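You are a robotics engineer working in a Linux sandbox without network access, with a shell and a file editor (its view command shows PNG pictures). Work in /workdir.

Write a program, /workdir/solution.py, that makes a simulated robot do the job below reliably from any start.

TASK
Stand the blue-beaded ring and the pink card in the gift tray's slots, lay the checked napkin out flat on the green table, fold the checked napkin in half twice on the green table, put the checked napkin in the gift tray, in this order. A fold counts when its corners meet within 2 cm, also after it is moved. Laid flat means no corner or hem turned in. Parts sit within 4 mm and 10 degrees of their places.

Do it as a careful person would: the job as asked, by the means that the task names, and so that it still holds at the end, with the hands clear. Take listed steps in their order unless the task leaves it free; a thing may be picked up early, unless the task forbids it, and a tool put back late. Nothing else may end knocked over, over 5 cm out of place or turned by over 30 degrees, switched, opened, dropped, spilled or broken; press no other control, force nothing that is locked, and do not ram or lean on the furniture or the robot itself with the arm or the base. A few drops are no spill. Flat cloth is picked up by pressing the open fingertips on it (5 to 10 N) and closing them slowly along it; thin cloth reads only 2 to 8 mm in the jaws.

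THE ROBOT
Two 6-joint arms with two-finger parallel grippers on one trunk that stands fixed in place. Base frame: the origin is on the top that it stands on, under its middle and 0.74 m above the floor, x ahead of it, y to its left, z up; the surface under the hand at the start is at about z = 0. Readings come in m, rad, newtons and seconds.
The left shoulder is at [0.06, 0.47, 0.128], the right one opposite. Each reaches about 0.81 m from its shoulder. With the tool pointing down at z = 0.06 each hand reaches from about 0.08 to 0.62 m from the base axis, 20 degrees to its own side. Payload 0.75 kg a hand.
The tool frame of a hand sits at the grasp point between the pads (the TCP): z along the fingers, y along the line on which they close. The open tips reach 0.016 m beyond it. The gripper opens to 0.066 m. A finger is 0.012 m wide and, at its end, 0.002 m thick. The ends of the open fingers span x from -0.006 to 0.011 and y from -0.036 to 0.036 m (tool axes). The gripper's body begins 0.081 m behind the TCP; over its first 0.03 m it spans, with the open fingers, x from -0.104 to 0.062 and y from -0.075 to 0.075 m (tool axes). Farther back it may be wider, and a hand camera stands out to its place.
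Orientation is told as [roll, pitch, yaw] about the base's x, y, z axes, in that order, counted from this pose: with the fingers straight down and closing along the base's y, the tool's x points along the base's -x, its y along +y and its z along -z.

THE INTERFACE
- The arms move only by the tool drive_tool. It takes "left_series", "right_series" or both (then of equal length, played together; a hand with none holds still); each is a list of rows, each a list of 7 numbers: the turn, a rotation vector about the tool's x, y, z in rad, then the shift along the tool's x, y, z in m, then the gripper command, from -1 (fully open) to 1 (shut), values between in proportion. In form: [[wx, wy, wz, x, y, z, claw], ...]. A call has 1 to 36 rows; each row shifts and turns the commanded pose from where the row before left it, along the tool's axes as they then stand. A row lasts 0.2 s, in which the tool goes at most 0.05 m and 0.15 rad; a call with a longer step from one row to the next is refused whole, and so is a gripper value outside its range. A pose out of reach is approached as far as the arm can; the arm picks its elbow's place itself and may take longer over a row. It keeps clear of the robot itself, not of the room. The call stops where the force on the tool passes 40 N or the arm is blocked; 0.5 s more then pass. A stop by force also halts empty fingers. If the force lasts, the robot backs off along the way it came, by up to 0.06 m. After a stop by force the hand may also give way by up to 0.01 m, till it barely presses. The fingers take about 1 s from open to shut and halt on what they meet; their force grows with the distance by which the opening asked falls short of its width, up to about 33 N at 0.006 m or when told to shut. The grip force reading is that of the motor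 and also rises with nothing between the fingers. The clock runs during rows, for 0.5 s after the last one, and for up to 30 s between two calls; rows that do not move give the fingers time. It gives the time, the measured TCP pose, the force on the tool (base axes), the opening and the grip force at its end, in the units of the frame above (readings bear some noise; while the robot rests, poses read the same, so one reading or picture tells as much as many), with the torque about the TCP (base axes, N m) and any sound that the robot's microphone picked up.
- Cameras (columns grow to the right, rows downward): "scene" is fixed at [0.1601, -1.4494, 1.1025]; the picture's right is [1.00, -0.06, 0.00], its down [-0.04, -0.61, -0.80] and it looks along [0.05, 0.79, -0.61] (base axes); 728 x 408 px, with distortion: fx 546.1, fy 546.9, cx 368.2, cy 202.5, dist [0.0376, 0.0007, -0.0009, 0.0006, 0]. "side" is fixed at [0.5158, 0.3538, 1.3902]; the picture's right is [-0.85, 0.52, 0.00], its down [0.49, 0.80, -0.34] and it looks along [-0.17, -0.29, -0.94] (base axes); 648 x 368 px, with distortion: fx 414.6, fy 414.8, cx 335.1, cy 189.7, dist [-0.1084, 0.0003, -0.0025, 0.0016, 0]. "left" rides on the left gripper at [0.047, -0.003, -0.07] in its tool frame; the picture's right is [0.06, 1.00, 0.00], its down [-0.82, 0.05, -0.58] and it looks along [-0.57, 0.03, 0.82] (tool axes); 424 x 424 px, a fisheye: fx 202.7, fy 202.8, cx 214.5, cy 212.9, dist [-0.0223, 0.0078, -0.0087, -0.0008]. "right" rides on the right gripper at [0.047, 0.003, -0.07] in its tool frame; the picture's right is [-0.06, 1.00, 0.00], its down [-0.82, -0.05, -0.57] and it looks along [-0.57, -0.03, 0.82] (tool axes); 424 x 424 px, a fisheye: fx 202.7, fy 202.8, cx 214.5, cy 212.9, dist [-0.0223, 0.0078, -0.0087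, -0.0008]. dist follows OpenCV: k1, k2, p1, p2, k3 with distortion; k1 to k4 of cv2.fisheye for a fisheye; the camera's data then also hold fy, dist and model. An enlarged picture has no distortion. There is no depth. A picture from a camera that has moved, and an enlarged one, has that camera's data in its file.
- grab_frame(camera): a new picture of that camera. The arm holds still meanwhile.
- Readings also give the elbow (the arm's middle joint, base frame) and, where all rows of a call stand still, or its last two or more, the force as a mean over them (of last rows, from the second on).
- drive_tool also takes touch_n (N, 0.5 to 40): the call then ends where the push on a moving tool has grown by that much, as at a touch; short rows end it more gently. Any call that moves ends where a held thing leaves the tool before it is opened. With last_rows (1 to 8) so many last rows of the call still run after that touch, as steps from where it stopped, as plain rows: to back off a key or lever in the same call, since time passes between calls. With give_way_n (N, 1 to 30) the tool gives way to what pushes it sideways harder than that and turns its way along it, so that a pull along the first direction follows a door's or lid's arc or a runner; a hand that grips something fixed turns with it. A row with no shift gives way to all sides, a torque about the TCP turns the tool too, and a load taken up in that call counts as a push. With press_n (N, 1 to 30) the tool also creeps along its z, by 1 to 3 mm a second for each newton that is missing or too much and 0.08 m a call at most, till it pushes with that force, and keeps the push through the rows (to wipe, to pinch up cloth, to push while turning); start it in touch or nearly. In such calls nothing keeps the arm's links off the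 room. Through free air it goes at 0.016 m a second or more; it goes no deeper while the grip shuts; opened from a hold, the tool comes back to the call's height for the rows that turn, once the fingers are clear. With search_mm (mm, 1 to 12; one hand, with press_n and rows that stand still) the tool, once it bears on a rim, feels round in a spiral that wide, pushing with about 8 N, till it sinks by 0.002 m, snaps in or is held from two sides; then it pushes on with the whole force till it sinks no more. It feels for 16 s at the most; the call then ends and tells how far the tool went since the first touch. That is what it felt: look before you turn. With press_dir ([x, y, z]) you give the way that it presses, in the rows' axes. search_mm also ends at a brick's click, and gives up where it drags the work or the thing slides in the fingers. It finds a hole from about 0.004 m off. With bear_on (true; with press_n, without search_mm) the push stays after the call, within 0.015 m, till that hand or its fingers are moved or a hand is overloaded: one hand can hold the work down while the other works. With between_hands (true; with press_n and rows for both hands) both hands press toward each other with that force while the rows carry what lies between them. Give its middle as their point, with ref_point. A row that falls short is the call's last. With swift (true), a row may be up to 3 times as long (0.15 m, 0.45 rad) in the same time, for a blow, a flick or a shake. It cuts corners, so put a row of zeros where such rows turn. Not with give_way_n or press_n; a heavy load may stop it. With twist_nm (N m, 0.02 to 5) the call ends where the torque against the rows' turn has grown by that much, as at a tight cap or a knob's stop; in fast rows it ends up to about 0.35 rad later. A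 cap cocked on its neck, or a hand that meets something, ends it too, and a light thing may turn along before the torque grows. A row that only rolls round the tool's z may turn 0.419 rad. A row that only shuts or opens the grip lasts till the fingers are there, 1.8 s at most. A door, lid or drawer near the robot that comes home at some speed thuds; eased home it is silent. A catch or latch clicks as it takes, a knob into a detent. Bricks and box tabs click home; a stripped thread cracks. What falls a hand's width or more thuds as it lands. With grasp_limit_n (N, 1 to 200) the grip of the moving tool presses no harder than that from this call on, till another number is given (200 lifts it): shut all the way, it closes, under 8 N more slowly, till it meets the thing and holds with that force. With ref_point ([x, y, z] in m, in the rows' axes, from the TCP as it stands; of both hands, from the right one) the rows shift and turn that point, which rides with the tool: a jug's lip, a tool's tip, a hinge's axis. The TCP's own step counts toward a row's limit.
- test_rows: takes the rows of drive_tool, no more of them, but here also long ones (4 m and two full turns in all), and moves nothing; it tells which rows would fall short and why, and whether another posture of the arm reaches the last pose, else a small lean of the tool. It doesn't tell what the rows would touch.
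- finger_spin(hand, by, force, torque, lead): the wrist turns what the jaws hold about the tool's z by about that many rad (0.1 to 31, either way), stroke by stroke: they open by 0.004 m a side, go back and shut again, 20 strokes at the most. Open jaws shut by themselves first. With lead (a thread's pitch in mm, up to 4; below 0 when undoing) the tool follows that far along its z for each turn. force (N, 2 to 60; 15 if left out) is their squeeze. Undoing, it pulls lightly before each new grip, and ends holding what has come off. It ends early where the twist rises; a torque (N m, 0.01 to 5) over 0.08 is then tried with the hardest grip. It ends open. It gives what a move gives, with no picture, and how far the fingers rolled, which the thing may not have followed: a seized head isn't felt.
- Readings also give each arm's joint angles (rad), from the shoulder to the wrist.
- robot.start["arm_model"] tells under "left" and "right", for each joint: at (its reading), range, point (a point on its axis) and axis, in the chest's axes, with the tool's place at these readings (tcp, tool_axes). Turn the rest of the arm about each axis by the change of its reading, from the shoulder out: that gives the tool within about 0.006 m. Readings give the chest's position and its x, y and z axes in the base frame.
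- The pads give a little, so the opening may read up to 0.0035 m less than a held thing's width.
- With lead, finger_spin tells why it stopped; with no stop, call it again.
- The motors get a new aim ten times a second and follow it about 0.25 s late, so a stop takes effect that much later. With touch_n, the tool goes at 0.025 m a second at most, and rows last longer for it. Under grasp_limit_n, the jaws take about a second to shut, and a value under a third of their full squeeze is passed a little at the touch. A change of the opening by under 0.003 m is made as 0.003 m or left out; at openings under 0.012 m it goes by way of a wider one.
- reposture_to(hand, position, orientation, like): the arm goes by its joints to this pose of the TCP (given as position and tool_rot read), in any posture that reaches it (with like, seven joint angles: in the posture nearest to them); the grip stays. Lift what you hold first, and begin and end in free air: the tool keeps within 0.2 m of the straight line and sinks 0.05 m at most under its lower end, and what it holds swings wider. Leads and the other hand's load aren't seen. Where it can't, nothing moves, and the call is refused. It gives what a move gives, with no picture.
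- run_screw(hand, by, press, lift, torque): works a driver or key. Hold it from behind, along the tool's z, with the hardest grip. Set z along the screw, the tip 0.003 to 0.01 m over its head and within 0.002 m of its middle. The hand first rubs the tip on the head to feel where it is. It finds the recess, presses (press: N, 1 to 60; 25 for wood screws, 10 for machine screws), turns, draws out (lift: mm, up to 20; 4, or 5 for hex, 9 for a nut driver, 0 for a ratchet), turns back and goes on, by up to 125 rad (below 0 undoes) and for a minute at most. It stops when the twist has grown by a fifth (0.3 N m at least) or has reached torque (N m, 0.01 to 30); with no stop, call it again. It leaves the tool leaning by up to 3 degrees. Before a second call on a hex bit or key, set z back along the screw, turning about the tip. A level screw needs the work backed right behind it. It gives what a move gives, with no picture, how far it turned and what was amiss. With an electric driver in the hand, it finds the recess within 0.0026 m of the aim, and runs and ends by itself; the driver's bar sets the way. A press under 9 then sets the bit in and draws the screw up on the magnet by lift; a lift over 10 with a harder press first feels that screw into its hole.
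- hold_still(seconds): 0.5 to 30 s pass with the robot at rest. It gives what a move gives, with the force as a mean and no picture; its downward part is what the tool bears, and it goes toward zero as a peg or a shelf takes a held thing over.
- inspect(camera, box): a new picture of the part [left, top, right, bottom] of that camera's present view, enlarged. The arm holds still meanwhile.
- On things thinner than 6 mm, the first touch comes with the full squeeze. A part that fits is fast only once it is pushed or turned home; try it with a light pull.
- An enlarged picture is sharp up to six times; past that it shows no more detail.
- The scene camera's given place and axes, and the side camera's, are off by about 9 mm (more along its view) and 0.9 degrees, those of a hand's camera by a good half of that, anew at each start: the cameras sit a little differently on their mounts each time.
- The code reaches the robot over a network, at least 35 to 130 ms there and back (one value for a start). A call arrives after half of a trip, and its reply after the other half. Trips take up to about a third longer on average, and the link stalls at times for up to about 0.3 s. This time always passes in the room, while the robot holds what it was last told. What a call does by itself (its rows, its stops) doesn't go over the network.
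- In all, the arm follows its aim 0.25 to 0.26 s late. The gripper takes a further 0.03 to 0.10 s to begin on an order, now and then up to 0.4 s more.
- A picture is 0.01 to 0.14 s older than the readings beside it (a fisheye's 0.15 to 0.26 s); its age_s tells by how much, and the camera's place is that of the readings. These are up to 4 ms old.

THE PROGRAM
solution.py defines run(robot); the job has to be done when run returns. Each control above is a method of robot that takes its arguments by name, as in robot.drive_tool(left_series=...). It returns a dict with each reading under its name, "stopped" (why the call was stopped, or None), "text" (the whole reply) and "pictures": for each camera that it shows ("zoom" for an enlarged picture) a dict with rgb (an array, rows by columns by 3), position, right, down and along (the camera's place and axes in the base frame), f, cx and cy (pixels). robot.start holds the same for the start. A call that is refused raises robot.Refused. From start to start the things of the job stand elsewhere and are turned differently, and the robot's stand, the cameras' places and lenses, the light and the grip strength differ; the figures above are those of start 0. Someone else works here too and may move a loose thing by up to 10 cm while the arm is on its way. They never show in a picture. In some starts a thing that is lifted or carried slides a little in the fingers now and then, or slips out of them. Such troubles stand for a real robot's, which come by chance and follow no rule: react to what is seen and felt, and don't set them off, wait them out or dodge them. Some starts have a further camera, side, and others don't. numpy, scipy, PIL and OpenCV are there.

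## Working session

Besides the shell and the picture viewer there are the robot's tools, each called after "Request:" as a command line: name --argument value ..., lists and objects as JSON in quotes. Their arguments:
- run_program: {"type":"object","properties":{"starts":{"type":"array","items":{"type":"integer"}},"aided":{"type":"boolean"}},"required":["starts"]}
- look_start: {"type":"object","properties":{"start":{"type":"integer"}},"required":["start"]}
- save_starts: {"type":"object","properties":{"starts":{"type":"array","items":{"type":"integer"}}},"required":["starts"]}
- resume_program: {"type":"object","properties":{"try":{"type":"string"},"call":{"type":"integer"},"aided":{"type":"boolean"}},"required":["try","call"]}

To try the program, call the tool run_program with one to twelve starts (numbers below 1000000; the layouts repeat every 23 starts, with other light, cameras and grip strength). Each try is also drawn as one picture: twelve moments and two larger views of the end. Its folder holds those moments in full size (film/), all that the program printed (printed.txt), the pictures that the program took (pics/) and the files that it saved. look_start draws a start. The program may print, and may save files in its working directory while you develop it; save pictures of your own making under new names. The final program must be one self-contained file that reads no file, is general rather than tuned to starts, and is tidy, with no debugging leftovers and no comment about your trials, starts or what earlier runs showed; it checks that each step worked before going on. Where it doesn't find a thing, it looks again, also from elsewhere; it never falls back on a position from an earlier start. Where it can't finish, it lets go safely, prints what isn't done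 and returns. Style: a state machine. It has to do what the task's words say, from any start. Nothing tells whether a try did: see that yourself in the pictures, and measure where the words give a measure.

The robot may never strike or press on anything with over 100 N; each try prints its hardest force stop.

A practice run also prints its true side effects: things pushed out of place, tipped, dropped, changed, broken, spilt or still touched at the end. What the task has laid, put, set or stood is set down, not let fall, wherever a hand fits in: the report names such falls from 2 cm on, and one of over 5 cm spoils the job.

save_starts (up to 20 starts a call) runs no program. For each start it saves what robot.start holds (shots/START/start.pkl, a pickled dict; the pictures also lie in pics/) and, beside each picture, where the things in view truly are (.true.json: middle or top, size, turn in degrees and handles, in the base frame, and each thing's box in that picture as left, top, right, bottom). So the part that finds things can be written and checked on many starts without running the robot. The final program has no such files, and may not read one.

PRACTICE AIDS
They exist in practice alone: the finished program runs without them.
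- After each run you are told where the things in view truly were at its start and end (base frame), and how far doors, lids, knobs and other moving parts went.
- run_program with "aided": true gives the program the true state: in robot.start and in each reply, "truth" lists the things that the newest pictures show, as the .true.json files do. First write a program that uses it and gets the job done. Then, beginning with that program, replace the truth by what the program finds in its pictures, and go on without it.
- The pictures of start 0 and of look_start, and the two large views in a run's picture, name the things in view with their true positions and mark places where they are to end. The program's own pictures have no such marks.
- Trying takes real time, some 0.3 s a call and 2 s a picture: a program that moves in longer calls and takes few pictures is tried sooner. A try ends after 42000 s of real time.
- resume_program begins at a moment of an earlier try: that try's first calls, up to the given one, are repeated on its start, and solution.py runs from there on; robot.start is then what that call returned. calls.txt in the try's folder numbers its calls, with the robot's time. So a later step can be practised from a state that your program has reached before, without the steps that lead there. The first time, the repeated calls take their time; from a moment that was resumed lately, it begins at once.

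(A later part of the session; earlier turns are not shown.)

```bash
cd /workdir; cat src/h_parts.py
```

```text
from g_cloth import *

# ---------------------------------------------------------------------------- handling the rigid things

FOOT = 0.078                    # length of the ring's and the card's lower edge
SLOT_LIP, SLOT_FLOOR = 0.025, 0.013

# A hand's pose in a thing's frame, with the opening beforehand and the width that is held.
Grasp = namedtuple("Grasp", "awkward pose opening width")
# A thing's place in the room, its shape, its height with all on it, its edges, how it may lie, and its grasps.
Item = namedtuple("Item", "place shape top edges spread grasps")
# A thing in a hand: its name, its frame in the hand's, balls round it, and the grasp.
Cargo = namedtuple("Cargo", "name held balls grasp")


def grasps_across(height, depths, opening, width, offsets=(0.0,), askews=(0.0,)):
    """Grasps that close across a thing's length at a height, with the fingertips so much deeper; handiest first."""
    grasps = []
    for lean, depth, offset, askew, turn in itertools.product(np.arange(-12, 13) * 0.075, depths, offsets, askews, (0, np.pi)):
        R = attitude(turn + askew, lean)
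        if offset * R[0, 2] < 0.015:
            awkward = 4 * lean ** 2 + 0.5 * lean + 4 * abs(askew) + 40 * abs(offset) + 80 * (depths[0] - depth)
            grasps.append(Grasp(awkward, Pose(offset * X + height * Z + depth * R[:, 2], R), opening, width))
    return sorted(grasps, key=lambda grasp: grasp.awkward)


def grasps_of_posts():
    """Grasps of the two large beads of either post, from aslant, that pass under the medallion."""
    grasps = []
    for rank, (outward, lean) in enumerate(np.radians([(45, 50), (40, 46), (40, 56), (55, 53)])):
        for side, face, turn in itertools.product((1, -1), (1, -1), (0, np.pi)):
            toward = -face * (np.pi / 2 + side * outward)
            R = attitude(toward + turn, lean, toward)
            grasps.append(Grasp(0.3 * rank + 0.1 * turn, Pose([side * 0.035, 0, 0.042] + 0.005 * R[:, 2], R), 0.028, 0.018))
    return sorted(grasps, key=lambda grasp: grasp.awkward)


def fallen_ring_edges(picture, camera):
    return bead_edges(picture, camera) + ring_edges(picture, camera)[:int(camera[2] > RING.top + 0.02)]


STAND_GRASPS = grasps_across(0.017, [0.008], 0.044, 0.031, offsets=(0.0, 0.03, -0.03))
ITEMS = {"ring": Item("ring", RING, RING.top, ring_edges, STANDING,
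                      grasps_across(0.0625, [0.026, 0.012], OPEN, 0.058, askews=(0, 0.25, -0.25, 0.45, -0.45))),
         "fallen ring": Item("ring", RING._replace(size=(0.088, 0.08)), 0.06, fallen_ring_edges, LOOSE, grasps_of_posts()),
         "cornered ring": Item("ring", RING, RING.top, ring_edges, STANDING, grasps_of_posts()),
         "card": Item("stand", STAND, CARD_TOP, wood_edges(STAND), STANDING,
                      grasps_across(0.05, [0.018, 0.006], 0.02, 0.001, offsets=(0.0, 0.025, -0.025))),
         "full stand": Item("stand", STAND, CARD_TOP, wood_edges(STAND), STANDING, STAND_GRASPS),
         "stand": Item("stand", STAND, STAND.top, wood_edges(STAND), STANDING, STAND_GRASPS),
         "block": Item("block", BLOCK, BLOCK.top, wood_edges(BLOCK), STANDING,
                       grasps_across(0.018, [0.008], 0.052, 0.037, offsets=(0.0, 0.03, -0.03)))}


def look_at(body, arm, target, toward, distance=0.17):
    """A list with a picture of the table round a point, the fingers leaning about toward a bearing; or an empty one."""
    poses, costs = [], []
    for lean, way, turn in itertools.product((0.1, 0.4, 0.7), np.arange(0, 6, np.pi / 4), (0, 1.2, -1.2)):
        R = attitude(bearing(target - arm.shoulder) + turn, lean, way)
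        poses.append(Pose(at_height(target, 0.04) - R @ [arm.mount.p[0], 0, distance], R))
        costs.append(3 * norm(lean * heading(way) - 0.35 * heading(toward)))
    for choice in body.ranked(arm, poses, costs)[:4]:
        try:
            body.travel(body.alone(arm, choice.q), widths=None if arm.cargo else {arm: OPEN})
            return [body.look(arm)]
        except NoWay:
            continue
    return []


def find_tray(body, tray):
    """The tray's x, y and yaw, from looks at where it was and round there."""
    pictures = []
    for shift, toward in ((0 * X, 0.0), (0 * X, 2.5), (0.08 * Y, -1.5), (-0.08 * Y, 1.0), (0.08 * X, 0.5)):
        pictures += look_at(body, body.right, at_height(tray, 0) + shift, toward, 0.24)
        for guess in (tray, guess_tray(pictures)) if len(pictures) > 1 else ():
            seen, agreeing = (None, 0) if guess is None else fit_tray(pictures, guess)
            LOG('tray', seen, agreeing)
            if agreeing > 0.4:
                return seen
    raise Unseen("the tray is nowhere to be seen")


def spot(room, name, pictures, centre, side):
    """A thing's frame in a square round a point, as these pictures show it; or None."""
    if name == "fallen ring":
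        return spot_fallen_ring(pictures, room)
    search, item = Search(pictures, room, centre, side), ITEMS[name]
    if name == "ring":
        box = search.ring()
    elif name in ("card", "full stand"):
        box = search.stand()
    else:
        box = search.empty(item.shape, [box for key, box in room.boxes.items() if key in {"stand", "block"} - {item.place}])
    return box and frame_of(box)


def has_fallen(frame):
    return frame.R[2, 2] < 0.9


def note_place(room, name, frame):
    item = ITEMS["fallen ring" if name.endswith("ring") and has_fallen(frame) else name.replace("fallen ", "")]
    middle = frame.p + frame.R[:, 2] * item.shape.top / 2
    room.frames[item.place] = frame
    room.boxes[item.place] = Box(at_height(middle, 0), bearing(frame.R[:, 0]), item.shape.size, item.top + max(frame.p[2], 0))


def nearest_arm(body, point):
    return min(body.arms, key=lambda arm: norm(point - arm.shoulder))


def confirm(body, name, frame):
    """A thing's frame as a look from close by shows it, or None if it isn't about there."""
    arm = nearest_arm(body, frame.p)
    if not look_at(body, arm, frame.p, bearing(frame.p - arm.shoulder), 0.14):
        return frame
    seen = measure(body, arm, name, frame, (0.01, 0.01, 0.008, 0.05, 0.08, 0.1) if name.endswith("ring") else None)
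    if seen is None or has_fallen(seen) or box_distance(body.room.boxes["slots"], at_height(seen.p, 0)) < 0:
        return seen
    return level(seen, 0.0)


def find(body, name, near):
    """Find a thing by looking round a point in widening circles."""
    room, pictures = body.room, []
    places = [near + radius * heading(angle) for radius, angles in ((0, (0, 0)), (0.12, (0, 2, 4)), (0.3, range(6)))
              for angle in angles]
    for k, place in enumerate(place for place in places if room.on_table(place) > 0.03):
        arm = nearest_arm(body, place)
        pictures += look_at(body, arm, place, bearing(place - arm.shoulder) + 1.5 * (-1) ** k)
        for kind in [name] + ["fallen ring"] * (name == "ring") if len(pictures) > 1 else ():
            frame = spot(room, kind, pictures, near, 0.4 if k < 4 else 0.8)
            frame = frame and confirm(body, kind, frame)
            if frame and name != "ring" and ITEMS[name].place in room.frames:
                frame = max(both_ways(frame), key=lambda way: way.R[:, 0] @ room.frames[ITEMS[name].place].R[:, 0])
            if frame:
                return note_place(room, name, frame)
    raise Unseen(f"the {name} is nowhere to be seen")


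def level(frame, z):
    return Pose(at_height(frame.p, z), rot(bearing(frame.R[:, 0]) * Z))


def both_ways(frame, lift=0.0):
    return [compose(frame, Pose(lift * Z, rot(turn * Z))) for turn in (0, np.pi)]


def best_fit(picture, frame, edges, spread, slides=False):
    """Like refine; for a thing that may have slid in the fingers, also from where it may have slid to."""
    best = refine(picture, frame, edges, spread)
    for x, z in itertools.product((0, 0.012, -0.012), (-0.006, -0.02)) if slides else ():
        if best[1] < 0.7:
            best = max(best, refine(picture, shifted(frame, frame.R @ [x, 0, z]), edges, spread), key=lambda fit: fit[1])
    return best


def measure(body, arm, name, frame, spread=None):
    """A thing's frame as a close look shows it, or None if it isn't about there."""
    item = ITEMS[name]
    picture = body.zoom(arm, frame.p + frame.R[:, 2] * (item.top - 0.02 if name == "fallen ring" else item.shape.top - 0.01), 0.065)
    seen, agreeing = best_fit(picture, frame, item.edges, spread or item.spread, slides=arm.cargo is not None)
    LOG('fit', picture, name, seen, agreeing, frame)
    return seen if agreeing > (0.27 if name == "full stand" else 0.42) else None


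def cargo_of(name, grasp, frame_in_hand):
    """A thing in the hand. The card is given by its stand's frame, and lies flat between the pads."""
    held = frame_in_hand
    if name == "card":
        up, across = unit(held.R[:, 2] * [1, 0, 1]), np.sign(held.R[1, 1]) * Y
        held = Pose(held.p * [1, 0, 1] + CARD_FOOT * up, np.array([np.cross(across, up), across, up]).T)
    ring = name.endswith("ring")
    length, radius, foot = (0.092, 0.011, 0) if ring else (FOOT + 0.004, 0.008, 0) if name == "card" else (0.108, 0.018, -0.004)
    top = RING.top if ring else ITEMS[name].top
    balls = np.array([[x, 0, z, radius] for x in np.linspace(radius - length / 2, length / 2 - radius, 5)
                      for z in np.linspace(foot + radius, max(top - radius, foot + radius), 4)] + [[0, 0, 0.062, 0.03]] * ring)
    return Cargo(name, held, np.c_[held.p + balls[:, :3] @ held.R.T, balls[:, 3]], grasp)


def clear_of(name, frame, pose):
    """How far a hand has to draw back from a grasp till its fingertips are above the thing."""
    return (ITEMS[name].top + max(frame.p[2], 0) + 0.002 - pose.p[2]) / -pose.R[2, 2]


def plan_carry(body, arm, start, goals, gap=0.0, skip=()):
    """Joint angles that carry the cargo from a posture to one of these frames, as low as the way allows.

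    Frames near the first one are preferred, and the hand has to be able to draw back from there."""
    name, origin = arm.cargo.name, arm.pose_at(start)
    loose = [*skip, "napkin", "bed", "slots", ITEMS[name].place]
    ends = body.ranked(arm, [compose(goal, inverse(arm.cargo.held)) for goal in goals],
                       [100 * norm(goal.p - goals[0].p) for goal in goals], ["napkin", ITEMS[name].place])
    ends = [end for _, end, _ in ends[:20]
            if body.ranked(arm, [backed(end, clear_of(name, compose(end, arm.cargo.held), end) + 0.015)], skip=loose)]
    skip = [*skip] if name == "card" else [*skip, ITEMS[name].place]
    for rise, aside, end in itertools.product((0.016, 0.04, 0.065, 0.1), (0, 0.06, -0.06, 0.13, -0.13), ends[:5]):
        z = max(origin.p[2] + rise, end.p[2])
        first, last = Pose(at_height(origin.p, z), origin.R), Pose(at_height(end.p, z), end.R)
        middle = shifted(blend(first, last, 0.5), aside * np.cross(Z, unit(last.p - first.p)))
        try:
            up = body.plan({arm: [first]}, {arm: start}, 0.008, loose)[arm]
            if body.clearance({arm: up[-1]}, skip=skip) < gap:
                continue
            over = body.plan({arm: [middle, last]}, {arm: up[-1]}, 0.025, skip)[arm]
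            if min(body.clearance({arm: q}, skip=skip) for q in over) > gap:
                return up + over + body.plan({arm: [end]}, {arm: over[-1]}, 0.008, loose)[arm]
        except NoWay:
            continue
    raise NoWay(f"no free way to carry the {name}")


def choose_grasp(body, arm, name, goals):
    """The handiest grasp by which a hand can take a thing, and carry it to one of its goals if it has any; or None."""
    item, frame = ITEMS[name], body.room.frames[ITEMS[name].place]
    skip, choices = [item.place, "napkin", "bed"], []
    with arm.supposing(OPEN):
        for grasp in item.grasps:
            pose, arm.width = compose(frame, grasp.pose), grasp.opening
            if sum(choice.cost < grasp.awkward for choice in choices) > 3 or pose.R[2, 2] > -0.55:
                continue
            here = [body.ranked(arm, [backed(pose, by)], skip=skip) for by in (0, clear_of(name, frame, pose) + 0.025)]
            there = all(here) and body.ranked(arm, [compose(goal, grasp.pose) for goal in goals or [frame]],
                                              [100 * norm(goal.p - goals[0].p) for goal in goals] or None, skip)
            if there:
                choices.append(Choice(grasp.awkward + here[0][0].cost + there[0].cost, grasp, here[0][0].q))
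        for _, grasp, q in sorted(choices, key=lambda choice: choice.cost)[:5]:
            arm.width, arm.cargo = grasp.width, cargo_of(name, grasp, inverse(grasp.pose))
            try:
                if not goals or plan_carry(body, arm, q, goals, 0.005, ["arms"]):
                    return grasp
            except NoWay:
                continue
    return None


def take(body, arm, name, grasp):
    """Close in on a thing, measuring it on the way, and grasp it."""
    item, room = ITEMS[name], body.room
    frame, skip = room.frames[item.place], [item.place, "napkin", "bed"]
    clear = clear_of(name, frame, compose(frame, grasp.pose))
    above = arm.solve(backed(compose(frame, grasp.pose), clear + 0.025))
    body.travel(body.alone(arm, above), widths={arm: grasp.opening})
    for stops, step in (([clear + 0.012, clear], 0.006), ([0.0], 0.008)):
        frame = measure(body, arm, name, frame)
        if frame is None:
            raise Trouble(f"the {name} is not where it was")
        note_place(room, name, frame)
        body.follow({arm: [backed(compose(frame, grasp.pose), by) for by in stops]}, step=step, rest=1, skip=skip)
    LOG('at', arm, compose(inverse(compose(frame, grasp.pose)), arm.pose))
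    body.grip({arm: max(grasp.width - 0.016, 0.0)})
    LOG('gripped', arm)
    frame = -0.009 < arm.gap - grasp.width < 0.002 and measure(body, arm, name, frame, LOOSE if item.place == "ring" else None)
    if not frame:
        body.grip({arm: grasp.opening})
        body.move({arm: backed(arm.aim, clear + 0.025)}, step=0.015, skip=skip)
        raise Trouble(f"the grasp of the {name} missed")
    note_place(room, "stand" if name == "card" else name, frame)
    room.homes.setdefault(item.place, level(frame, 0.0))
    arm.cargo = cargo_of(name, grasp._replace(width=arm.gap), compose(inverse(arm.pose), frame))


def check_cargo(body, arm):
    """Measure anew how the cargo sits in the hand."""
    name, held, _, grasp = arm.cargo
    seen = measure(body, arm, name, compose(arm.pose, held), LOOSE)
    if seen is None:
        raise Trouble(f"the {name} is not in the hand as it was grasped")
    arm.cargo = cargo_of(name, grasp, compose(inverse(arm.pose), seen))


def carry(body, arm, goals):
    plan = plan_carry(body, arm, arm.goal, goals)
    if arm.cargo.name != "card":
        body.room.boxes.pop(ITEMS[arm.cargo.name].place, None)
    body.run({arm: plan}, rest=1)


def let_go(body, arm):
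    """Open the jaws, draw back and note where the cargo stands; returns its frame.

    The ring tips over easily, so the open jaws are first centred over its foot."""
    name, held, _, grasp = arm.cargo
    frame, skip = compose(arm.pose, held), [ITEMS[name].place, "napkin", "bed", "slots"]
    arm.cargo = None
    if name != "card":
        note_place(body.room, name, frame)
    body.grip({arm: grasp.opening}, pace=0.004)
    arm.push = np.zeros(3)
    seen = name == "ring" and measure(body, arm, name, frame, LOOSE)
    if seen:
        frame, across = seen, arm.pose.R[:, 1]
        off = (seen.p + RIM[0, 2] * Z - arm.pose.p) @ across
        LOG('centre', off)
        body.settle({arm: shifted(arm.pose, off * across)}, 0.0012, 2, skip)
    body.move({arm: backed(arm.aim, clear_of(name.replace("fallen ", ""), frame, arm.aim) + 0.025)},
              step=0.008, rest=1, skip=skip)
    return frame


def put_down(body, arm):
    """Stand the cargo on the table right below, or a little farther out if the arm can't fold up so far."""
    name, held = arm.cargo.name, arm.cargo.held
    frame = compose(arm.aim, held)
    outward = unit(at_height(frame.p - arm.shoulder, 0))
    for by in (0.0, 0.006, 0.012, -0.008, 0.02):
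        try:
            body.follow({arm: [compose(level(shifted(frame, by * outward), z), inverse(held)) for z in (0.008, 0.002)]},
                        step=0.004, free=False, skip=["napkin"])
        except NoWay:
            continue
        body.bear_down([arm], 3)
        LOG('down', arm, compose(arm.pose, held))
        return note_place(body.room, name, level(let_go(body, arm), 0.0))
    raise NoWay(f"the {name} can't be set down there")


def bring(body, arm, name, goals):
    """Move a thing to one of its goals; tells whether this hand can."""
    if arm.cargo is None:
        grasp = choose_grasp(body, arm, name, goals)
        if grasp is None:
            return False
        take(body, arm, name, grasp)
    carry(body, arm, goals)
    check_cargo(body, arm)
    put_down(body, arm)
    return True


def nudge_path(body, arm, frame, push, inward):
    """Poses of the shut fingers, in the stand's frame, that push its end on one side of the middle; or None."""
    along, skip, starts, costs = np.sign(push) * X, ["stand", "napkin"], [], []
    for off, yaw, lean, aside in itertools.product((0.005, 0.0), (np.pi / 2, -np.pi / 2), (0.45, 0.6, 0.75), (0.7, 1.0, 1.6)):
        R = attitude(yaw, lean, bearing(along + aside * inward))
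        leading = 0.005 * np.sign(R[:, 0] @ along) * R[:, 0]
        starts.append(compose(frame, Pose(0.012 * Z - (STAND.size[0] / 2 + 0.016) * along + off * inward - leading, R)))
        costs.append(-1000 * off)
    for _, start, q in body.ranked(arm, starts, costs, skip):
        last = shifted(start, push * frame.R[:, 0])
        path = [backed(start, 0.09), start, shifted(last, 0.012 * frame.R @ along), last, backed(last, 0.09)]
        try:
            rows = body.plan({arm: path}, {arm: q}, 0.02, skip + ["arms"])[arm]
        except NoWay:
            continue
        if all(arm.margin(row) > 0.04 and body.room.clearance(arm.balls(row), skip=skip) > 0.003 for row in rows):
            return [compose(inverse(frame), pose) for pose in path]
    return None


def plan_nudge(body, arm):
    """The lengthwise push, veering from the arm's base, after which the stand is surest to be within a grasp."""
    room, frame, options = body.room, body.room.frames["stand"], []
    inward = np.sign((arm.shoulder - frame.p) @ frame.R[:, 1]) * Y
    for push in (0.05, -0.05, 0.07, -0.07, 0.09, -0.09, 0.03, -0.03):
        outcomes = [compose(frame, Pose(0.9 * push * X - 0.01 * veer * abs(push) * inward, rot(-veer * push * inward[1] * Z)))
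                    for veer in (0.0, 2.0, 4.0)]
        with arm.supposing(0.0):
            path, graspable = nudge_path(body, arm, frame, push, inward), 0
        for outcome in outcomes if path else ():
            note_place(room, "full stand", outcome)
            corners = rectangle(outcome.p, bearing(outcome.R[:, 0]), STAND.size, 0.0)
            if room.distance(corners, ["stand", "napkin"]).min() > 0.005:
                graspable += choose_grasp(body, arm, "full stand", []) is not None
        options.append((graspable - 5 * abs(push), push, path))
        if graspable == 3:
            break
    note_place(room, "full stand", frame)
    merit, push, path = max(options, key=lambda option: option[0])
    if merit < 0:
        raise Trouble("the card is out of reach")
    return push, path


def nudge_stand(body, arm):
    """Push the stand out from beside an arm's base."""
    room = body.room
    note_place(room, "full stand", confirm(body, "full stand", room.frames["stand"]) or room.frames["stand"])
    push, path = plan_nudge(body, arm)
    body.travel(body.alone(arm, arm.solve(compose(room.frames["stand"], path[0]))), widths={arm: 0.0})
    frame = measure(body, arm, "full stand", room.frames["stand"])
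    if frame is None:
        raise Trouble("the stand is not where it was")
    frame = level(frame, 0.0)
    room.homes.setdefault("stand", frame)
    body.follow({arm: [compose(frame, pose) for pose in path]}, step=0.008, free=False, skip=["stand", "napkin"])
    note_place(room, "full stand", shifted(frame, push * frame.R[:, 0]))
    find(body, "full stand", room.frames["stand"].p)


def places_near(frame):
    """Frames just above the table, at this one and then a little off it."""
    return [shifted(frame, 0.012 * Z)] + [
        Pose(frame.p + radius * heading(angle) + 0.012 * Z, rot(turn * Z) @ frame.R)
        for radius, turn in ((0.012, 0), (0.024, 0), (0.028, 0.25), (0.028, -0.25), (0.034, 0), (0.038, 0.25), (0.038, -0.25))
        for angle in np.arange(8) * np.pi / 4]


def hand_over_places(room, name):
    """Frames just above free table between the hands."""
    places = [np.array([x, y, 0.0]) for x in (0.26, 0.21, 0.31, 0.36) for y in (-0.01, -0.06)]
    place = max(places, key=lambda p: min(room.distance(p, [ITEMS[name].place]), 0.12) - 0.1 * norm(p - places[0]))
    return [Pose(place + 0.012 * Z, rot(yaw * Z)) for yaw in np.arange(0, 6.2, np.pi / 4)]


def places_aside(room, frame):
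    """Frames just above free table, near a block's and clear of the work with the napkin."""
    points = grid((0.3, 0.3), (0.6, 0.5), 0.0)[::10, ::10].reshape(-1, 3)
    goals = []
    for turn in (0, np.pi / 4, -np.pi / 4, np.pi / 2):
        yaw = bearing(frame.R[:, 0]) + turn
        corners = points[:, None] + rectangle((0, 0), yaw, BLOCK.size, 0.0)
        corners = np.concatenate([corners, (corners + np.roll(corners, 1, 1)) / 2], 1)
        room_left = np.minimum(box_distance(WORK, corners) + 0.015, room.distance(corners, ["block"])).min(1)
        cost = norm(points - frame.p) + 10 * np.maximum(0.035 - room_left, 0) + 0.03 * abs(turn)
        goals += [(cost[i], Pose(points[i] + 0.012 * Z, rot(yaw * Z))) for i in np.argsort(cost)[:3]]
    return [goal for _, goal in sorted(goals, key=lambda goal: goal[0])]


# ---------------------------------------------------------------------------- the tray's slots


def insert(body, arm, slot):
    """Sweep one end of the cargo down into the slot and against the slot's end, right it and lower it.

    Tells whether it came to rest on the slot's floor; if not, it is lifted out again."""
    held = max(both_ways(arm.cargo.held), key=lambda way: (arm.pose.R @ way.R[:, 0]) @ slot.R[:, 0])

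    def pose(along, z, tilt):
        corner = Pose(np.array([FOOT / 2 + along, 0, z]), rot(tilt * Y))
        return compose(compose(compose(slot, corner), Pose(-FOOT / 2 * X, np.eye(3))), inverse(held))

    def state(tag):  # dev
        LOG('slot', arm, tag, compose(inverse(slot), compose(compose(arm.pose, held), Pose(FOOT / 2 * X, np.eye(3)))))

    skip, tilt, dip = ["slots", "bed", ITEMS[arm.cargo.name].place], 0.12, SLOT_LIP - 0.005
    body.follow({arm: [pose(-0.03, 0.042, tilt), pose(-0.026, 0.034, tilt)]}, step=0.005, rest=1, skip=skip)
    body.settle({arm: pose(-0.023, 0.033, tilt)}, tries=2, skip=skip)
    state('hover')  # dev
    body.follow({arm: [pose(-0.007, SLOT_LIP - 0.002, tilt), pose(0.0025, dip, tilt)]}, step=0.002, free=False, skip=skip)
    state('slid')  # dev
    body.follow({arm: [pose(0.0025, dip, t) for t in np.linspace(tilt, 0, 7)[1:]] + [pose(0.0025, dip - 0.003, 0.0)]},
                step=0.002, free=False, skip=skip)
    body.move({arm: pose(0.0, SLOT_FLOOR + 0.001, 0.0)}, step=0.002, free=False, skip=skip)
    body.bear_down([arm], 2)
    state('home')  # dev
    if compose(arm.pose, held).p[2] < (SLOT_FLOOR + SLOT_LIP) / 2:
        return True
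    arm.push = np.zeros(3)
    body.move({arm: pose(0.0, 0.046, 0.0)}, step=0.005, rest=1, skip=skip)
    return False


def measure_slot(body, arm, name, slot):
    """The slot's frame as the hand that holds its part sees it."""
    beside = at_height(slot.p - compose(arm.pose, arm.cargo.held).p, 0)
    picture = body.zoom(arm, slot.p + 0.03 * Z + beside, 0.05)
    seen, agreeing = refine(picture, slot, slot_edges(name), (0.005, 0.005, 0.001, 1e-4, 1e-4, 0.02), arm.load)
    LOG('fit', picture, 'slot', seen, agreeing, slot)
    if agreeing < 0.25:
        raise Trouble(f"the {name}'s slot is not where it was")
    return Pose(at_height(seen.p, 0), seen.R) if agreeing > 0.45 else slot


def sound_card(body, arm, slot):
    """Stand the card beside its slot for a moment. That rights it in the fingers, and tells how low it hangs in them."""
    _, held, _, grasp = arm.cargo
    top, skip = SLOTTED["card"].top, ["slots", "bed", "stand"]
    offset = at_height(slot.p + 0.009 * slot.R[:, 1], top + 0.001) - compose(arm.aim, held).p
    body.settle({arm: shifted(arm.aim, at_height(offset, 0))}, tries=2, skip=skip)
    body.move({arm: shifted(arm.aim, offset[2] * Z)}, step=0.003, free=False, skip=skip)
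    body.bear_down([arm], 8)
    lower = compose(arm.pose, held).p[2] - top
    LOG('slot', arm, 'sounded', Pose(lower * Z, np.eye(3)))
    arm.cargo = cargo_of("card", grasp, shifted(held, -(lower + CARD_FOOT) * held.R[:, 2]))
    arm.push = np.zeros(3)
    body.move({arm: shifted(arm.aim, (0.012 + max(lower, 0)) * Z)}, step=0.006, skip=skip)


def slot_in(body, arm, name, slot):
    """Stand a part in its slot. Returns the slot's frame as seen, or None if this hand can't take the part."""
    if arm.cargo is None:
        grasp = choose_grasp(body, arm, name, both_ways(slot, 0.046))
        if grasp is None:
            return None
        take(body, arm, name, grasp)
    aside = -0.03 * np.sign(arm.cargo.held.R[0, 0]) * X if name == "ring" else 0.006 * Z
    carry(body, arm, [compose(frame, Pose(aside, np.eye(3))) for frame in both_ways(slot, 0.046)])
    if name == "ring":
        check_cargo(body, arm)
    slot = measure_slot(body, arm, name, slot)
    if name == "card":
        sound_card(body, arm, slot)
    if not insert(body, arm, slot):
        raise Trouble(f"the {name} did not go home in its slot")
    let_go(body, arm)
    if name == "card":
        body.room.boxes["card"] = Box(slot.p, bearing(slot.R[:, 0]), (FOOT, 0.01), SLOT_FLOOR + CARD_SIZE[1])
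    return slot


def is_seated(frame, slot):
    middle = compose(inverse(slot), compose(frame, Pose(0.034 * Z, np.eye(3))))
    off = np.abs(middle.p - (SLOT_FLOOR + 0.034) * Z)
    return (off < [0.007, 0.006, 0.0055]).all() and min(abs(middle.R[0, 0]), middle.R[2, 2]) > 0.99


def card_in_slot(body, arm, slot):
    """The card's frame as seen from over the napkin's bed, or None if it isn't about in its slot."""
    across = np.cross(slot.R[:, 0], Z)
    choices = body.ranked(arm, [Pose(slot.p - 0.07 * across + 0.11 * Z, attitude(bearing(across), lean)) for lean in (0, 0.2, 0.4)])
    body.travel(body.alone(arm, choices[0].q), widths={arm: OPEN})
    picture = body.zoom(arm, slot.p + 0.05 * Z, 0.07)
    seen, agreeing = refine(picture, shifted(slot, SLOT_FLOOR * Z), card_edges, (0.005, 0.002, 0.005, 0.05, 0.08, 0.03))
    LOG('fit', picture, 'card', seen, agreeing, shifted(slot, SLOT_FLOOR * Z))
    return seen if agreeing > 0.45 else None


def retake_card(body, arm, seen):
    """Grasp the card that stands askew in its slot."""
    grasp, skip = ITEMS["card"].grasps[0], ["card", "slots"]
    middle = compose(seen, Pose(0.032 * Z, np.eye(3))).p
    choices = body.ranked(arm, [Pose(middle, attitude(bearing(way.R[:, 0]))) for way in both_ways(seen)], skip=skip)
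    if not choices:
        raise NoWay("the card is out of reach")
    body.travel(body.alone(arm, arm.solve(backed(choices[0].pose, 0.06))), widths={arm: grasp.opening})
    body.move({arm: choices[0].pose}, step=0.008, rest=1, skip=skip)
    body.grip({arm: 0.0})
    del body.room.boxes["card"]
    arm.cargo = cargo_of("card", grasp, compose(inverse(arm.pose), shifted(seen, -CARD_FOOT * seen.R[:, 2])))
```

```bash
cd /workdir; cat src/g_cloth.py | head -360
```

```text
from f_map import *

# ---------------------------------------------------------------------------- handling the napkin

HOVER = 0.08
TOUCH = 0.005               # height of fingertips that just touch the cloth
DEEP_BITE = 0.048           # the jaws' opening for a pinch through all layers
FOLD_BITE = 0.054           # and for one in which a finger pushes an edge up against the other one
BENCH = np.array([0.35, 0.02, 0.0])                     # where both hands work with ease
WORK = Box(np.array([0.38, 0.01, 0.0]), 0.0, (0.52, 0.42), 1.0)     # what the napkin sweeps over
SCOOP = 0.95                # lean of the fingers when one of them slips under an edge
CLASP_PLACE, CLASP_DEPTH = 0.08, 0.024     # of the clasp for the second fold, from the open edge and from the hem
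OVERHANG = 0.023                            # of the hem there, beyond the table's edge
# The way of that fold, on which the flap trails the hand: how far the hand is from where the hem lay, how high,
# and the lean of its fingers.
PAGE_WAY = [(0.045, 0.038, 1.05), (0.082, 0.072, 0.6), (0.128, 0.118, 0.2), (0.18, 0.139, -0.15),
            (0.257, 0.113, -0.45), (0.29, 0.055, -0.6), (0.304, 0.022, -0.7), (0.309, 0.014, -0.75)]
# The last of a neat lay: how far the hands are ahead of their end, inside it and above it. Hanging corners
# are drawn outward as they touch down; a fold's layers are drawn straight.
HEM_LANDING = [(-0.012, 0.0, 0.036), (0.01, 0.0, 0.026), (-0.004, 0.017, 0.006), (-0.008, 0.023, 0.0), (0.0, 0.0, 0.0)]
FOLD_LANDING = [(-0.015, 0.0, 0.022), (0.004, 0.0, 0.01), (0.0, 0.0, 0.0)]
V = {}  # dev

# The left hand's poses at its pinch and raised, the way out from the spine, the right hand's way in and its joint angles.
Clasp = namedtuple("Clasp", "pin raised outward entry q")

# For the flat, the halved and the quartered napkin: the ranges of its long and its short sides, how far its outline
# may stray from them, and how far it may stay from their corners.
OUTLINES = [([(0.325, 0.36), (0.325, 0.36)], 0.012, 0.022),
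            ([(0.322, 0.36), (0.158, 0.181)], 0.0075, 0.017),
            ([(0.16, 0.186), (0.155, 0.186)], 0.006, 0.017)]
FLAW = 0.0052               # the most cloth that may be missing from the outline of a flat napkin
FLAP_MISS = 0.011           # the most that the topmost corner of a quartered one may be off the outline's


def lookout(body, arm, centre, others):
    """Joint angles for a look at the table round a point, clear of the other arm at all of these; or None."""
    poses, costs = [], []
    for out, aside, z in itertools.product((0, 0.05, 0.1, 0.17, 0.25, 0.35), (0.14, 0.2), (0.3, 0.34)):
        near = at_height(centre, z) + arm.side * aside * Y
        tip = near + out * unit(at_height(arm.shoulder - near, 0))
        aim = at_height(centre, 0) + arm.side * 0.05 * Y - tip
        poses.append(Pose(tip, attitude(bearing(tip - arm.shoulder), np.arctan2(norm(aim[:2]), z), bearing(aim))))
        costs.append(2 * norm(aim[:2]))
    return next((choice.q for choice in body.ranked(arm, poses, costs)
                 if all(body.gaps({arm: choice.q, body.other(arm): q})[0, :3].min() > 0.02 for q in others)), None)


def overview(body, centre):
    """Look at the table round a point, with each hand that gets near enough."""
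    postures, lookers = {arm: arm.parked for arm in body.arms}, []
    for arm in body.arms:
        q = lookout(body, arm, centre, [postures[body.other(arm)]])
        if q is not None:
            postures[arm] = q
            lookers.append(arm)
    body.travel(postures, widths=dict.fromkeys(body.arms, OPEN))
    return [body.look(arm) for arm in lookers]


def see_napkin(body, near, level):
    """The napkin from above. It is looked for round a point first, and then all over the table."""
    for place in (near, BENCH, BENCH + 0.33 * Y, BENCH - 0.33 * Y, BENCH - 0.25 * X):
        try:
            top = TopView(overview(body, place), body.room, level)
        except Unseen:
            continue
        if norm(top.middle - place) < 0.12 and top.hidden < 0.02:
            return top
        return TopView(overview(body, top.middle), body.room, level)
    raise Trouble("the napkin is nowhere to be seen")


def level_choices(body, arm, tip, yaws, costs):
    """Poses at a point that have both fingertips level, easiest first."""
    out = tip - arm.shoulder
    ways = [(Pose(tip, attitude(yaw, lean)), cost) for yaw, cost in zip(yaws, costs)
            for lean in np.arange(-0.75, 0.76, 0.15) if lean * np.cos(yaw - bearing(out)) > -0.2 or norm(out[:2]) < 0.45]
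    return body.ranked(arm, *zip(*ways), skip=["bed"])


def pinch_choices(body, arm, grip, askew=(0, 0.25, -0.25)):
    turns = np.tile(askew, 2)
    with arm.supposing(DEEP_BITE):
        return level_choices(body, arm, at_height(grip.p, TOUCH),
                             grip.across + np.repeat([0.5, -0.5], len(askew)) * np.pi + turns, 1.5 * np.abs(turns))


def compatible(body, choices):
    """A choice for each of one or two hands, such that the arms keep apart; with their cost, easiest first."""
    balls = {arm: [arm.balls(choice.q) for choice in choices[arm]] for arm in choices}
    sets = []
    for picks in itertools.product(*(zip(choices[arm], balls[arm]) for arm in choices)):
        chosen, hulls = zip(*picks)
        gap = gap_between(*hulls) - 0.012 if len(hulls) > 1 else 1.0
        if gap > 0:
            sets.append((sum(choice.cost for choice in chosen) + np.exp(-gap / 0.02), dict(zip(choices, chosen))))
    return sorted(sets, key=lambda option: option[0])


def hovering(arm, pose, height=HOVER):
    above = shifted(pose, height * Z)
    return above if arm.solve(above) is not None else arm.upright(above.p, yaw_of(pose.R))


def holds_cloth(arm):
    return arm.cargo is None and arm.width < 0.001 and arm.gap > 0.0007


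def approach(body, poses, bite):
    """Take the hands to above these poses, any other hand out of the way."""
    postures = {arm: arm.solve(hovering(arm, poses[arm])) if arm in poses else arm.parked for arm in body.arms}
    body.travel(postures, widths=dict.fromkeys(poses, bite))


def press(body, poses, force):
    """Lower the open fingertips onto the cloth at these poses."""
    body.move({arm: shifted(pose, 0.01 * Z) for arm, pose in poses.items()}, step=0.025, rest=1, skip=["bed"])
    body.move(poses, step=0.008, rest=1, free=False, skip=["bed"])
    body.bear_down(list(poses), force)
    LOG('press', poses)


def lift(body, arms, by=0.018):
    """Raise the shut jaws a little, and make sure that they hold the cloth."""
    for arm in arms:
        arm.push = np.zeros(3)
    body.move({arm: hovering(arm, arm.aim, by) for arm in arms}, step=0.004, free=False, skip=["bed", "arms"])
    LOG('lifted', arms)
    if not all(map(holds_cloth, arms)):
        raise Trouble("a pinch came up empty")


def before_nip(poses, bite, ways):
    return {arm: shifted(pose, bite / 2 * ways[arm]) for arm, pose in poses.items()} if ways else poses


def check_nip(body, choices, bite, ways):
    """Make sure that the hands have a way down to a pinch, and through it."""
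    starts = before_nip({arm: choice.pose for arm, choice in choices.items()}, bite, ways)
    with ExitStack() as stack:
        for arm in choices:
            stack.enter_context(arm.supposing(bite))
        body.plan({arm: [shifted(start, -0.004 * Z), shifted(start, 0.01 * Z), hovering(arm, start)] for arm, start in starts.items()},
                  {arm: choice.q for arm, choice in choices.items()}, 0.025, ["bed"] + ["arms"] * (len(choices) == 1))


def nip(body, poses, bite, ways=None):
    """Pinch the cloth at these poses; with ways, only the finger that lies toward its hand's way moves."""
    starts = before_nip(poses, bite, ways)
    approach(body, starts, bite)
    press(body, starts, 4)
    if ways:
        work_jaws(body, ways, 0.0)
    else:
        body.grip(dict.fromkeys(poses, 0.0), pace=0.006)
    LOG('shut', poses)


def pinch(body, poses, bite=BITE, ways=None):
    nip(body, poses, bite, ways)
    lift(body, list(poses))


def work_jaws(body, ways, width):
    """Open or shut the jaws, slowly; of each hand only the finger that lies toward its way moves."""
    count = max(1, int(max(abs(width - arm.width) for arm in ways) / 0.007))
    widths = {arm: np.linspace(arm.width, width, count + 1)[1:] for arm in ways}
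    paths = {arm: [shifted(arm.aim, way * (w - arm.width) / 2) for w in widths[arm]] for arm, way in ways.items()}
    plans = body.plan(paths, {arm: arm.goal for arm in ways}, skip=["bed"])
    body.play({arm: list(zip(plans[arm], widths[arm])) for arm in ways}, free=False)


def withdraw(body, arms, width=None):
    """Raise the hands off the cloth: straight up, or else back along their fingers or toward their shoulders."""
    for arm in arms:
        arm.push = np.zeros(3)
    for clear in (hovering, lambda arm, pose: backed(pose, HOVER),
                  lambda arm, pose: shifted(pose, HOVER * Z + 0.04 * unit(arm.shoulder - pose.p)),
                  lambda arm, pose: arm.upright(pose.p + HOVER * Z, yaw_of(pose.R), 0.4)):
        try:
            return body.follow({arm: [shifted(arm.aim, 0.015 * Z), clear(arm, shifted(arm.aim, 0.005 * Z))] for arm in arms},
                               step=0.025, skip=["bed"], widths=width and dict.fromkeys(arms, width))
        except NoWay:
            continue
    raise NoWay("the hands can't be raised")


def release(body, arms):
    body.grip(dict.fromkeys(arms, DEEP_BITE), pace=0.008)
    withdraw(body, arms)


def lean_of(pose):
    """The lean that attitude() takes to give a pose with level fingertips."""
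    return np.arctan2(pose.R[:, 2] @ heading(yaw_of(pose.R)), -pose.R[2, 2])


def slide(body, grips, stops, height):
    """Press the open fingertips on the cloth and slide it along the table.

    A stop is a place for the middle between the hands, and the turn that they have made round it by then."""
    middle = np.mean([grip.p for grip in grips.values()], axis=0)
    marks = np.array([np.r_[place[:2], turn] for place, turn in [(middle, 0.0), *stops]])
    shares = np.linspace(0, len(stops), 6 * len(stops) + 1)

    def tip(arm, mark):
        return at_height(at_height(mark, 0) + rot(mark[2] * Z) @ (grips[arm].p - middle), height)

    for _, firsts in compatible(body, {arm: pinch_choices(body, arm, grip)[:12] for arm, grip in grips.items()})[:24]:
        yaws, picks = {arm: yaw_of(first.pose.R) for arm, first in firsts.items()}, [firsts]
        for mark in marks[1:]:
            options = {arm: level_choices(body, arm, tip(arm, mark), [yaws[arm] + mark[2]], [0.0]) for arm in grips}
            picks += [choices for _, choices in compatible(body, options)[:1]]
        if len(picks) < len(marks):
            continue
        paths = {}
        for arm in grips:
            way = np.c_[marks, [lean_of(pick[arm].pose) for pick in picks]]
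            way = np.array([np.interp(shares, range(len(way)), column) for column in way.T]).T
            paths[arm] = [Pose(tip(arm, mark), attitude(yaws[arm] + mark[2], mark[3])) for mark in way]
        try:
            body.plan(paths, {arm: first.q for arm, first in firsts.items()}, skip=["arms"] * (len(grips) == 1))
        except NoWay:
            continue
        starts = {arm: path[0] for arm, path in paths.items()}
        approach(body, starts, DEEP_BITE if len(grips) > 1 else OPEN)
        press(body, starts, 4)
        body.follow({arm: [shifted(pose, (arm.aim.p[2] - height) * Z) for pose in path[1:]] for arm, path in paths.items()},
                    step=0.012, free=False)
        LOG('slid')
        return withdraw(body, list(grips))
    raise NoWay("the hands can't slide the napkin there")


def lower_cloth(body, arms):
    """Bring hands that hold the cloth down to the table: straight down, or else toward the bench."""
    for other in set(body.arms) - set(arms):
        body.travel({other: other.parked})
    offset = at_height(BENCH - np.mean([arm.pose.p for arm in arms], axis=0), 0)
    for share in (0.0, 0.5, 1.0):
        try:
            return body.move({arm: arm.upright(at_height(arm.pose.p + share * offset, 0.015), yaw_of(arm.pose.R), 0.3)
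                              for arm in arms}, step=0.025, free=False, skip=["bed"])
        except NoWay:
            continue


def carried(ways, least=0.0, spacing=0.08):
    """Upright poses along equally long lists of points and yaws, one list for each arm."""
    paths = {arm: [] for arm in ways}
    for k in range(len(next(iter(ways.values()))) - 1):
        count = int(max(norm(way[k + 1][0] - way[k][0]) for way in ways.values()) / spacing) + 1
        for arm, way in ways.items():
            (a, u), (b, v) = way[k:k + 2]
            paths[arm] += [arm.upright(a + (b - a) * t, u + (v - u) * t, least) for t in np.arange(1, count + 1) / count]
    return paths


def staleness(point, used):
    """How near a point is to places where pinches led nowhere."""
    return sum(np.exp(-(norm((point - other)[:2]) / 0.035) ** 2) for other in used)


def trail_lines(body, arm):
    """Where the far corner of a trailed napkin may come to lie, and the way it is trailed; best first."""
    x, y, angle = np.array(list(itertools.product(np.arange(0.2, 0.56, 0.03), np.arange(-0.12, 0.13, 0.03),
                                                  np.arange(0, 2 * np.pi, 0.15)))).T
    tails, alongs = np.c_[x, y, 0 * x], np.c_[np.cos(angle), np.sin(angle), 0 * x]
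    covered = (tails[:, None] + np.array([0, 0.13, 0.13, 0.28, 0.28, 0.45])[:, None] * alongs[:, None]
               + np.array([0, 0.11, -0.11, 0.07, -0.07, 0])[:, None] * np.cross(Z, alongs)[:, None])
    cost = (20 * np.maximum(0.035 - body.room.distance(covered).min(1), 0)
            + 8 * np.maximum(norm((covered[:, -1] - arm.shoulder)[:, :2]) - 0.58, 0)
            + 8 * np.maximum(norm((tails - arm.shoulder)[:, :2]) - 0.55, 0)
            + 8 * np.maximum(0.15 - covered[..., 0].min(1), 0) + 4 * norm(tails + 0.08 * alongs - [0.31, 0, 0]))
    return [(tails[i], alongs[i]) for i in np.argsort(cost)[:3]]


def plan_trail(body, top, used, closed):
    """A pinch, and a path that lifts the napkin by it and trails it out across the table.

    A folded napkin falls open only if it is taken at its closed side."""
    lines = {arm: trail_lines(body, arm) for arm in body.arms}
    for corner in sorted(top.corners(), key=lambda corner: 0.15 * staleness(corner.p - 0.04 * corner.outward, used)
                         - norm(corner.p - top.middle) - 0.1 * corner.true - 2 * corner.p @ closed):
        grips = (Grip(corner.p - bite * corner.outward, bearing(corner.outward) + turn)
                 for bite in np.arange(0.03, 0.09, 0.004) for turn in (np.pi / 2, 0))
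        grip = next(filter(top.has_room, grips), None)
        for arm in sorted(body.arms, key=lambda arm: norm(corner.p - arm.shoulder) - 0.2 * arm.side) if grip else ():
            for choice, (tail, along) in itertools.product(pinch_choices(body, arm, grip)[:6], lines[arm]):
                yaw = yaw_of(choice.pose.R)
                last = yaw + wrap(bearing(along) - bearing(corner.outward))
                over = at_height((grip.p + top.middle) / 2, 0.2)
                way = [(at_height(grip.p, 0.03), yaw), (over, yaw), (at_height(top.middle, 0.47), (3 * yaw + last) / 4),
                       (at_height(tail - 0.03 * along, 0.49), last), (at_height(tail + 0.03 * along, 0.4), last),
                       (at_height(tail + 0.4 * along, 0.03), last), (at_height(tail + 0.43 * along, TOUCH + 0.003), last)]
                path = carried({arm: way})
                try:
                    body.plan(path, {arm: choice.q}, 0.08, skip=["arms", "bed"])
                    return {arm: choice.pose}, path
                except NoWay:
                    continue
    raise Trouble("no corner of the napkin is within reach")


def last_of(plans):
    return {arm: plan[-1] for arm, plan in plans.items()}


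class Lay:
    """Lifts the napkin by two points and lays it down behind the hands, which come down by a run toward the point edge.

    So much cloth as hang is below them, and is dragged from its first touch on. A neat lay has a landing, and ends
    with the fingertips level."""

    def __init__(self, body, choices, middle, turn, edge, hang, run, landing, ways=None):
        self.body, self.edge, self.ahead, self.landing = body, edge, unit(run), landing
        self.poses = {arm: choice.pose for arm, choice in choices.items()}
        self.ways, self.turn = ways, turn
        check_nip(body, choices, DEEP_BITE, self.ways)
        left, right = (self.poses[arm].p for arm in body.arms)
        self.span, angle, start = norm(left - right), bearing(left - right), (left + right) / 2
        self.yaws = {arm: yaw_of(pose.R) - angle for arm, pose in self.poses.items()}
        self.square, high = angle + turn, 1.25 * hang + 0.025
        aloft = at_height(edge - 0.5 * run, high)
        self.up = [(start + 0.02 * Z, angle), (at_height((start + middle) / 2, 0.5 * hang), angle),
                   (at_height((middle + aloft) / 2, high - 0.05), angle + turn / 2), (aloft, self.square)]
        self.down = self.up[-1:] + [(at_height(edge - share * run, z), self.square) for share, z in (
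            (0.88, high), (0.96, high - 0.01), (0.99, high - 0.025), (1.0, hang + 0.035), (0.985, hang + 0.029),
            (0.95, hang + 0.023), (0.89, hang + 0.013), (0.65, 0.9 * hang), (0.42, 0.68 * hang), (0.2, 0.025 + 0.27 * hang))]
        plans = body.plan(self.abreast(self.up, self.span), {arm: choice.q for arm, choice in choices.items()}, 0.033)
        self.descent(self.span, last_of(plans))

    def abreast(self, stops, span):
        """Paths of both hands, a span apart, through a list of their middle and the bearing from right to left."""
        return carried({arm: [(middle + arm.side * span / 2 * heading(angle), self.yaws[arm] + angle)
                              for middle, angle in stops] for arm in self.body.arms}, np.interp(span, (0.16, 0.28), (0.55, 0.0)))

    def descent(self, span, starts):
        """Joint angles that lay the cloth down, and leave room for a stroke ahead."""
        body = self.body
        if not self.landing:
            return body.plan(self.abreast(self.down + [(self.edge + 0.018 * Z, self.square)], span), starts, 0.028)
        ends = {arm: level_choices(body, arm, self.edge + (TOUCH + 0.001) * Z + arm.side * span / 2 * heading(self.square),
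                                   [self.yaws[arm] + self.square], [0.0]) for arm in body.arms}
        for _, choices in compatible(body, ends)[:4]:
            lasts = {arm: [shifted(choice.pose, by * self.ahead - inside * arm.side * heading(self.square) + z * Z)
                           for by, inside, z in self.landing] for arm, choice in choices.items()}
            try:
                plans = body.plan({arm: path + lasts[arm][:1] for arm, path in self.abreast(self.down, span).items()}, starts, 0.028)
                lands = body.plan({arm: path[1:] for arm, path in lasts.items()}, last_of(plans), 0.01)
                body.plan({arm: [shifted(path[-1], 0.045 * self.ahead)] for arm, path in lasts.items()}, last_of(lands))
                return {arm: plans[arm] + lands[arm] for arm in plans}
            except NoWay:
                continue
        raise NoWay("the hands can't lay the napkin down there")

    def apart(self):
        return norm(self.body.left.pose.p - self.body.right.pose.p)
```

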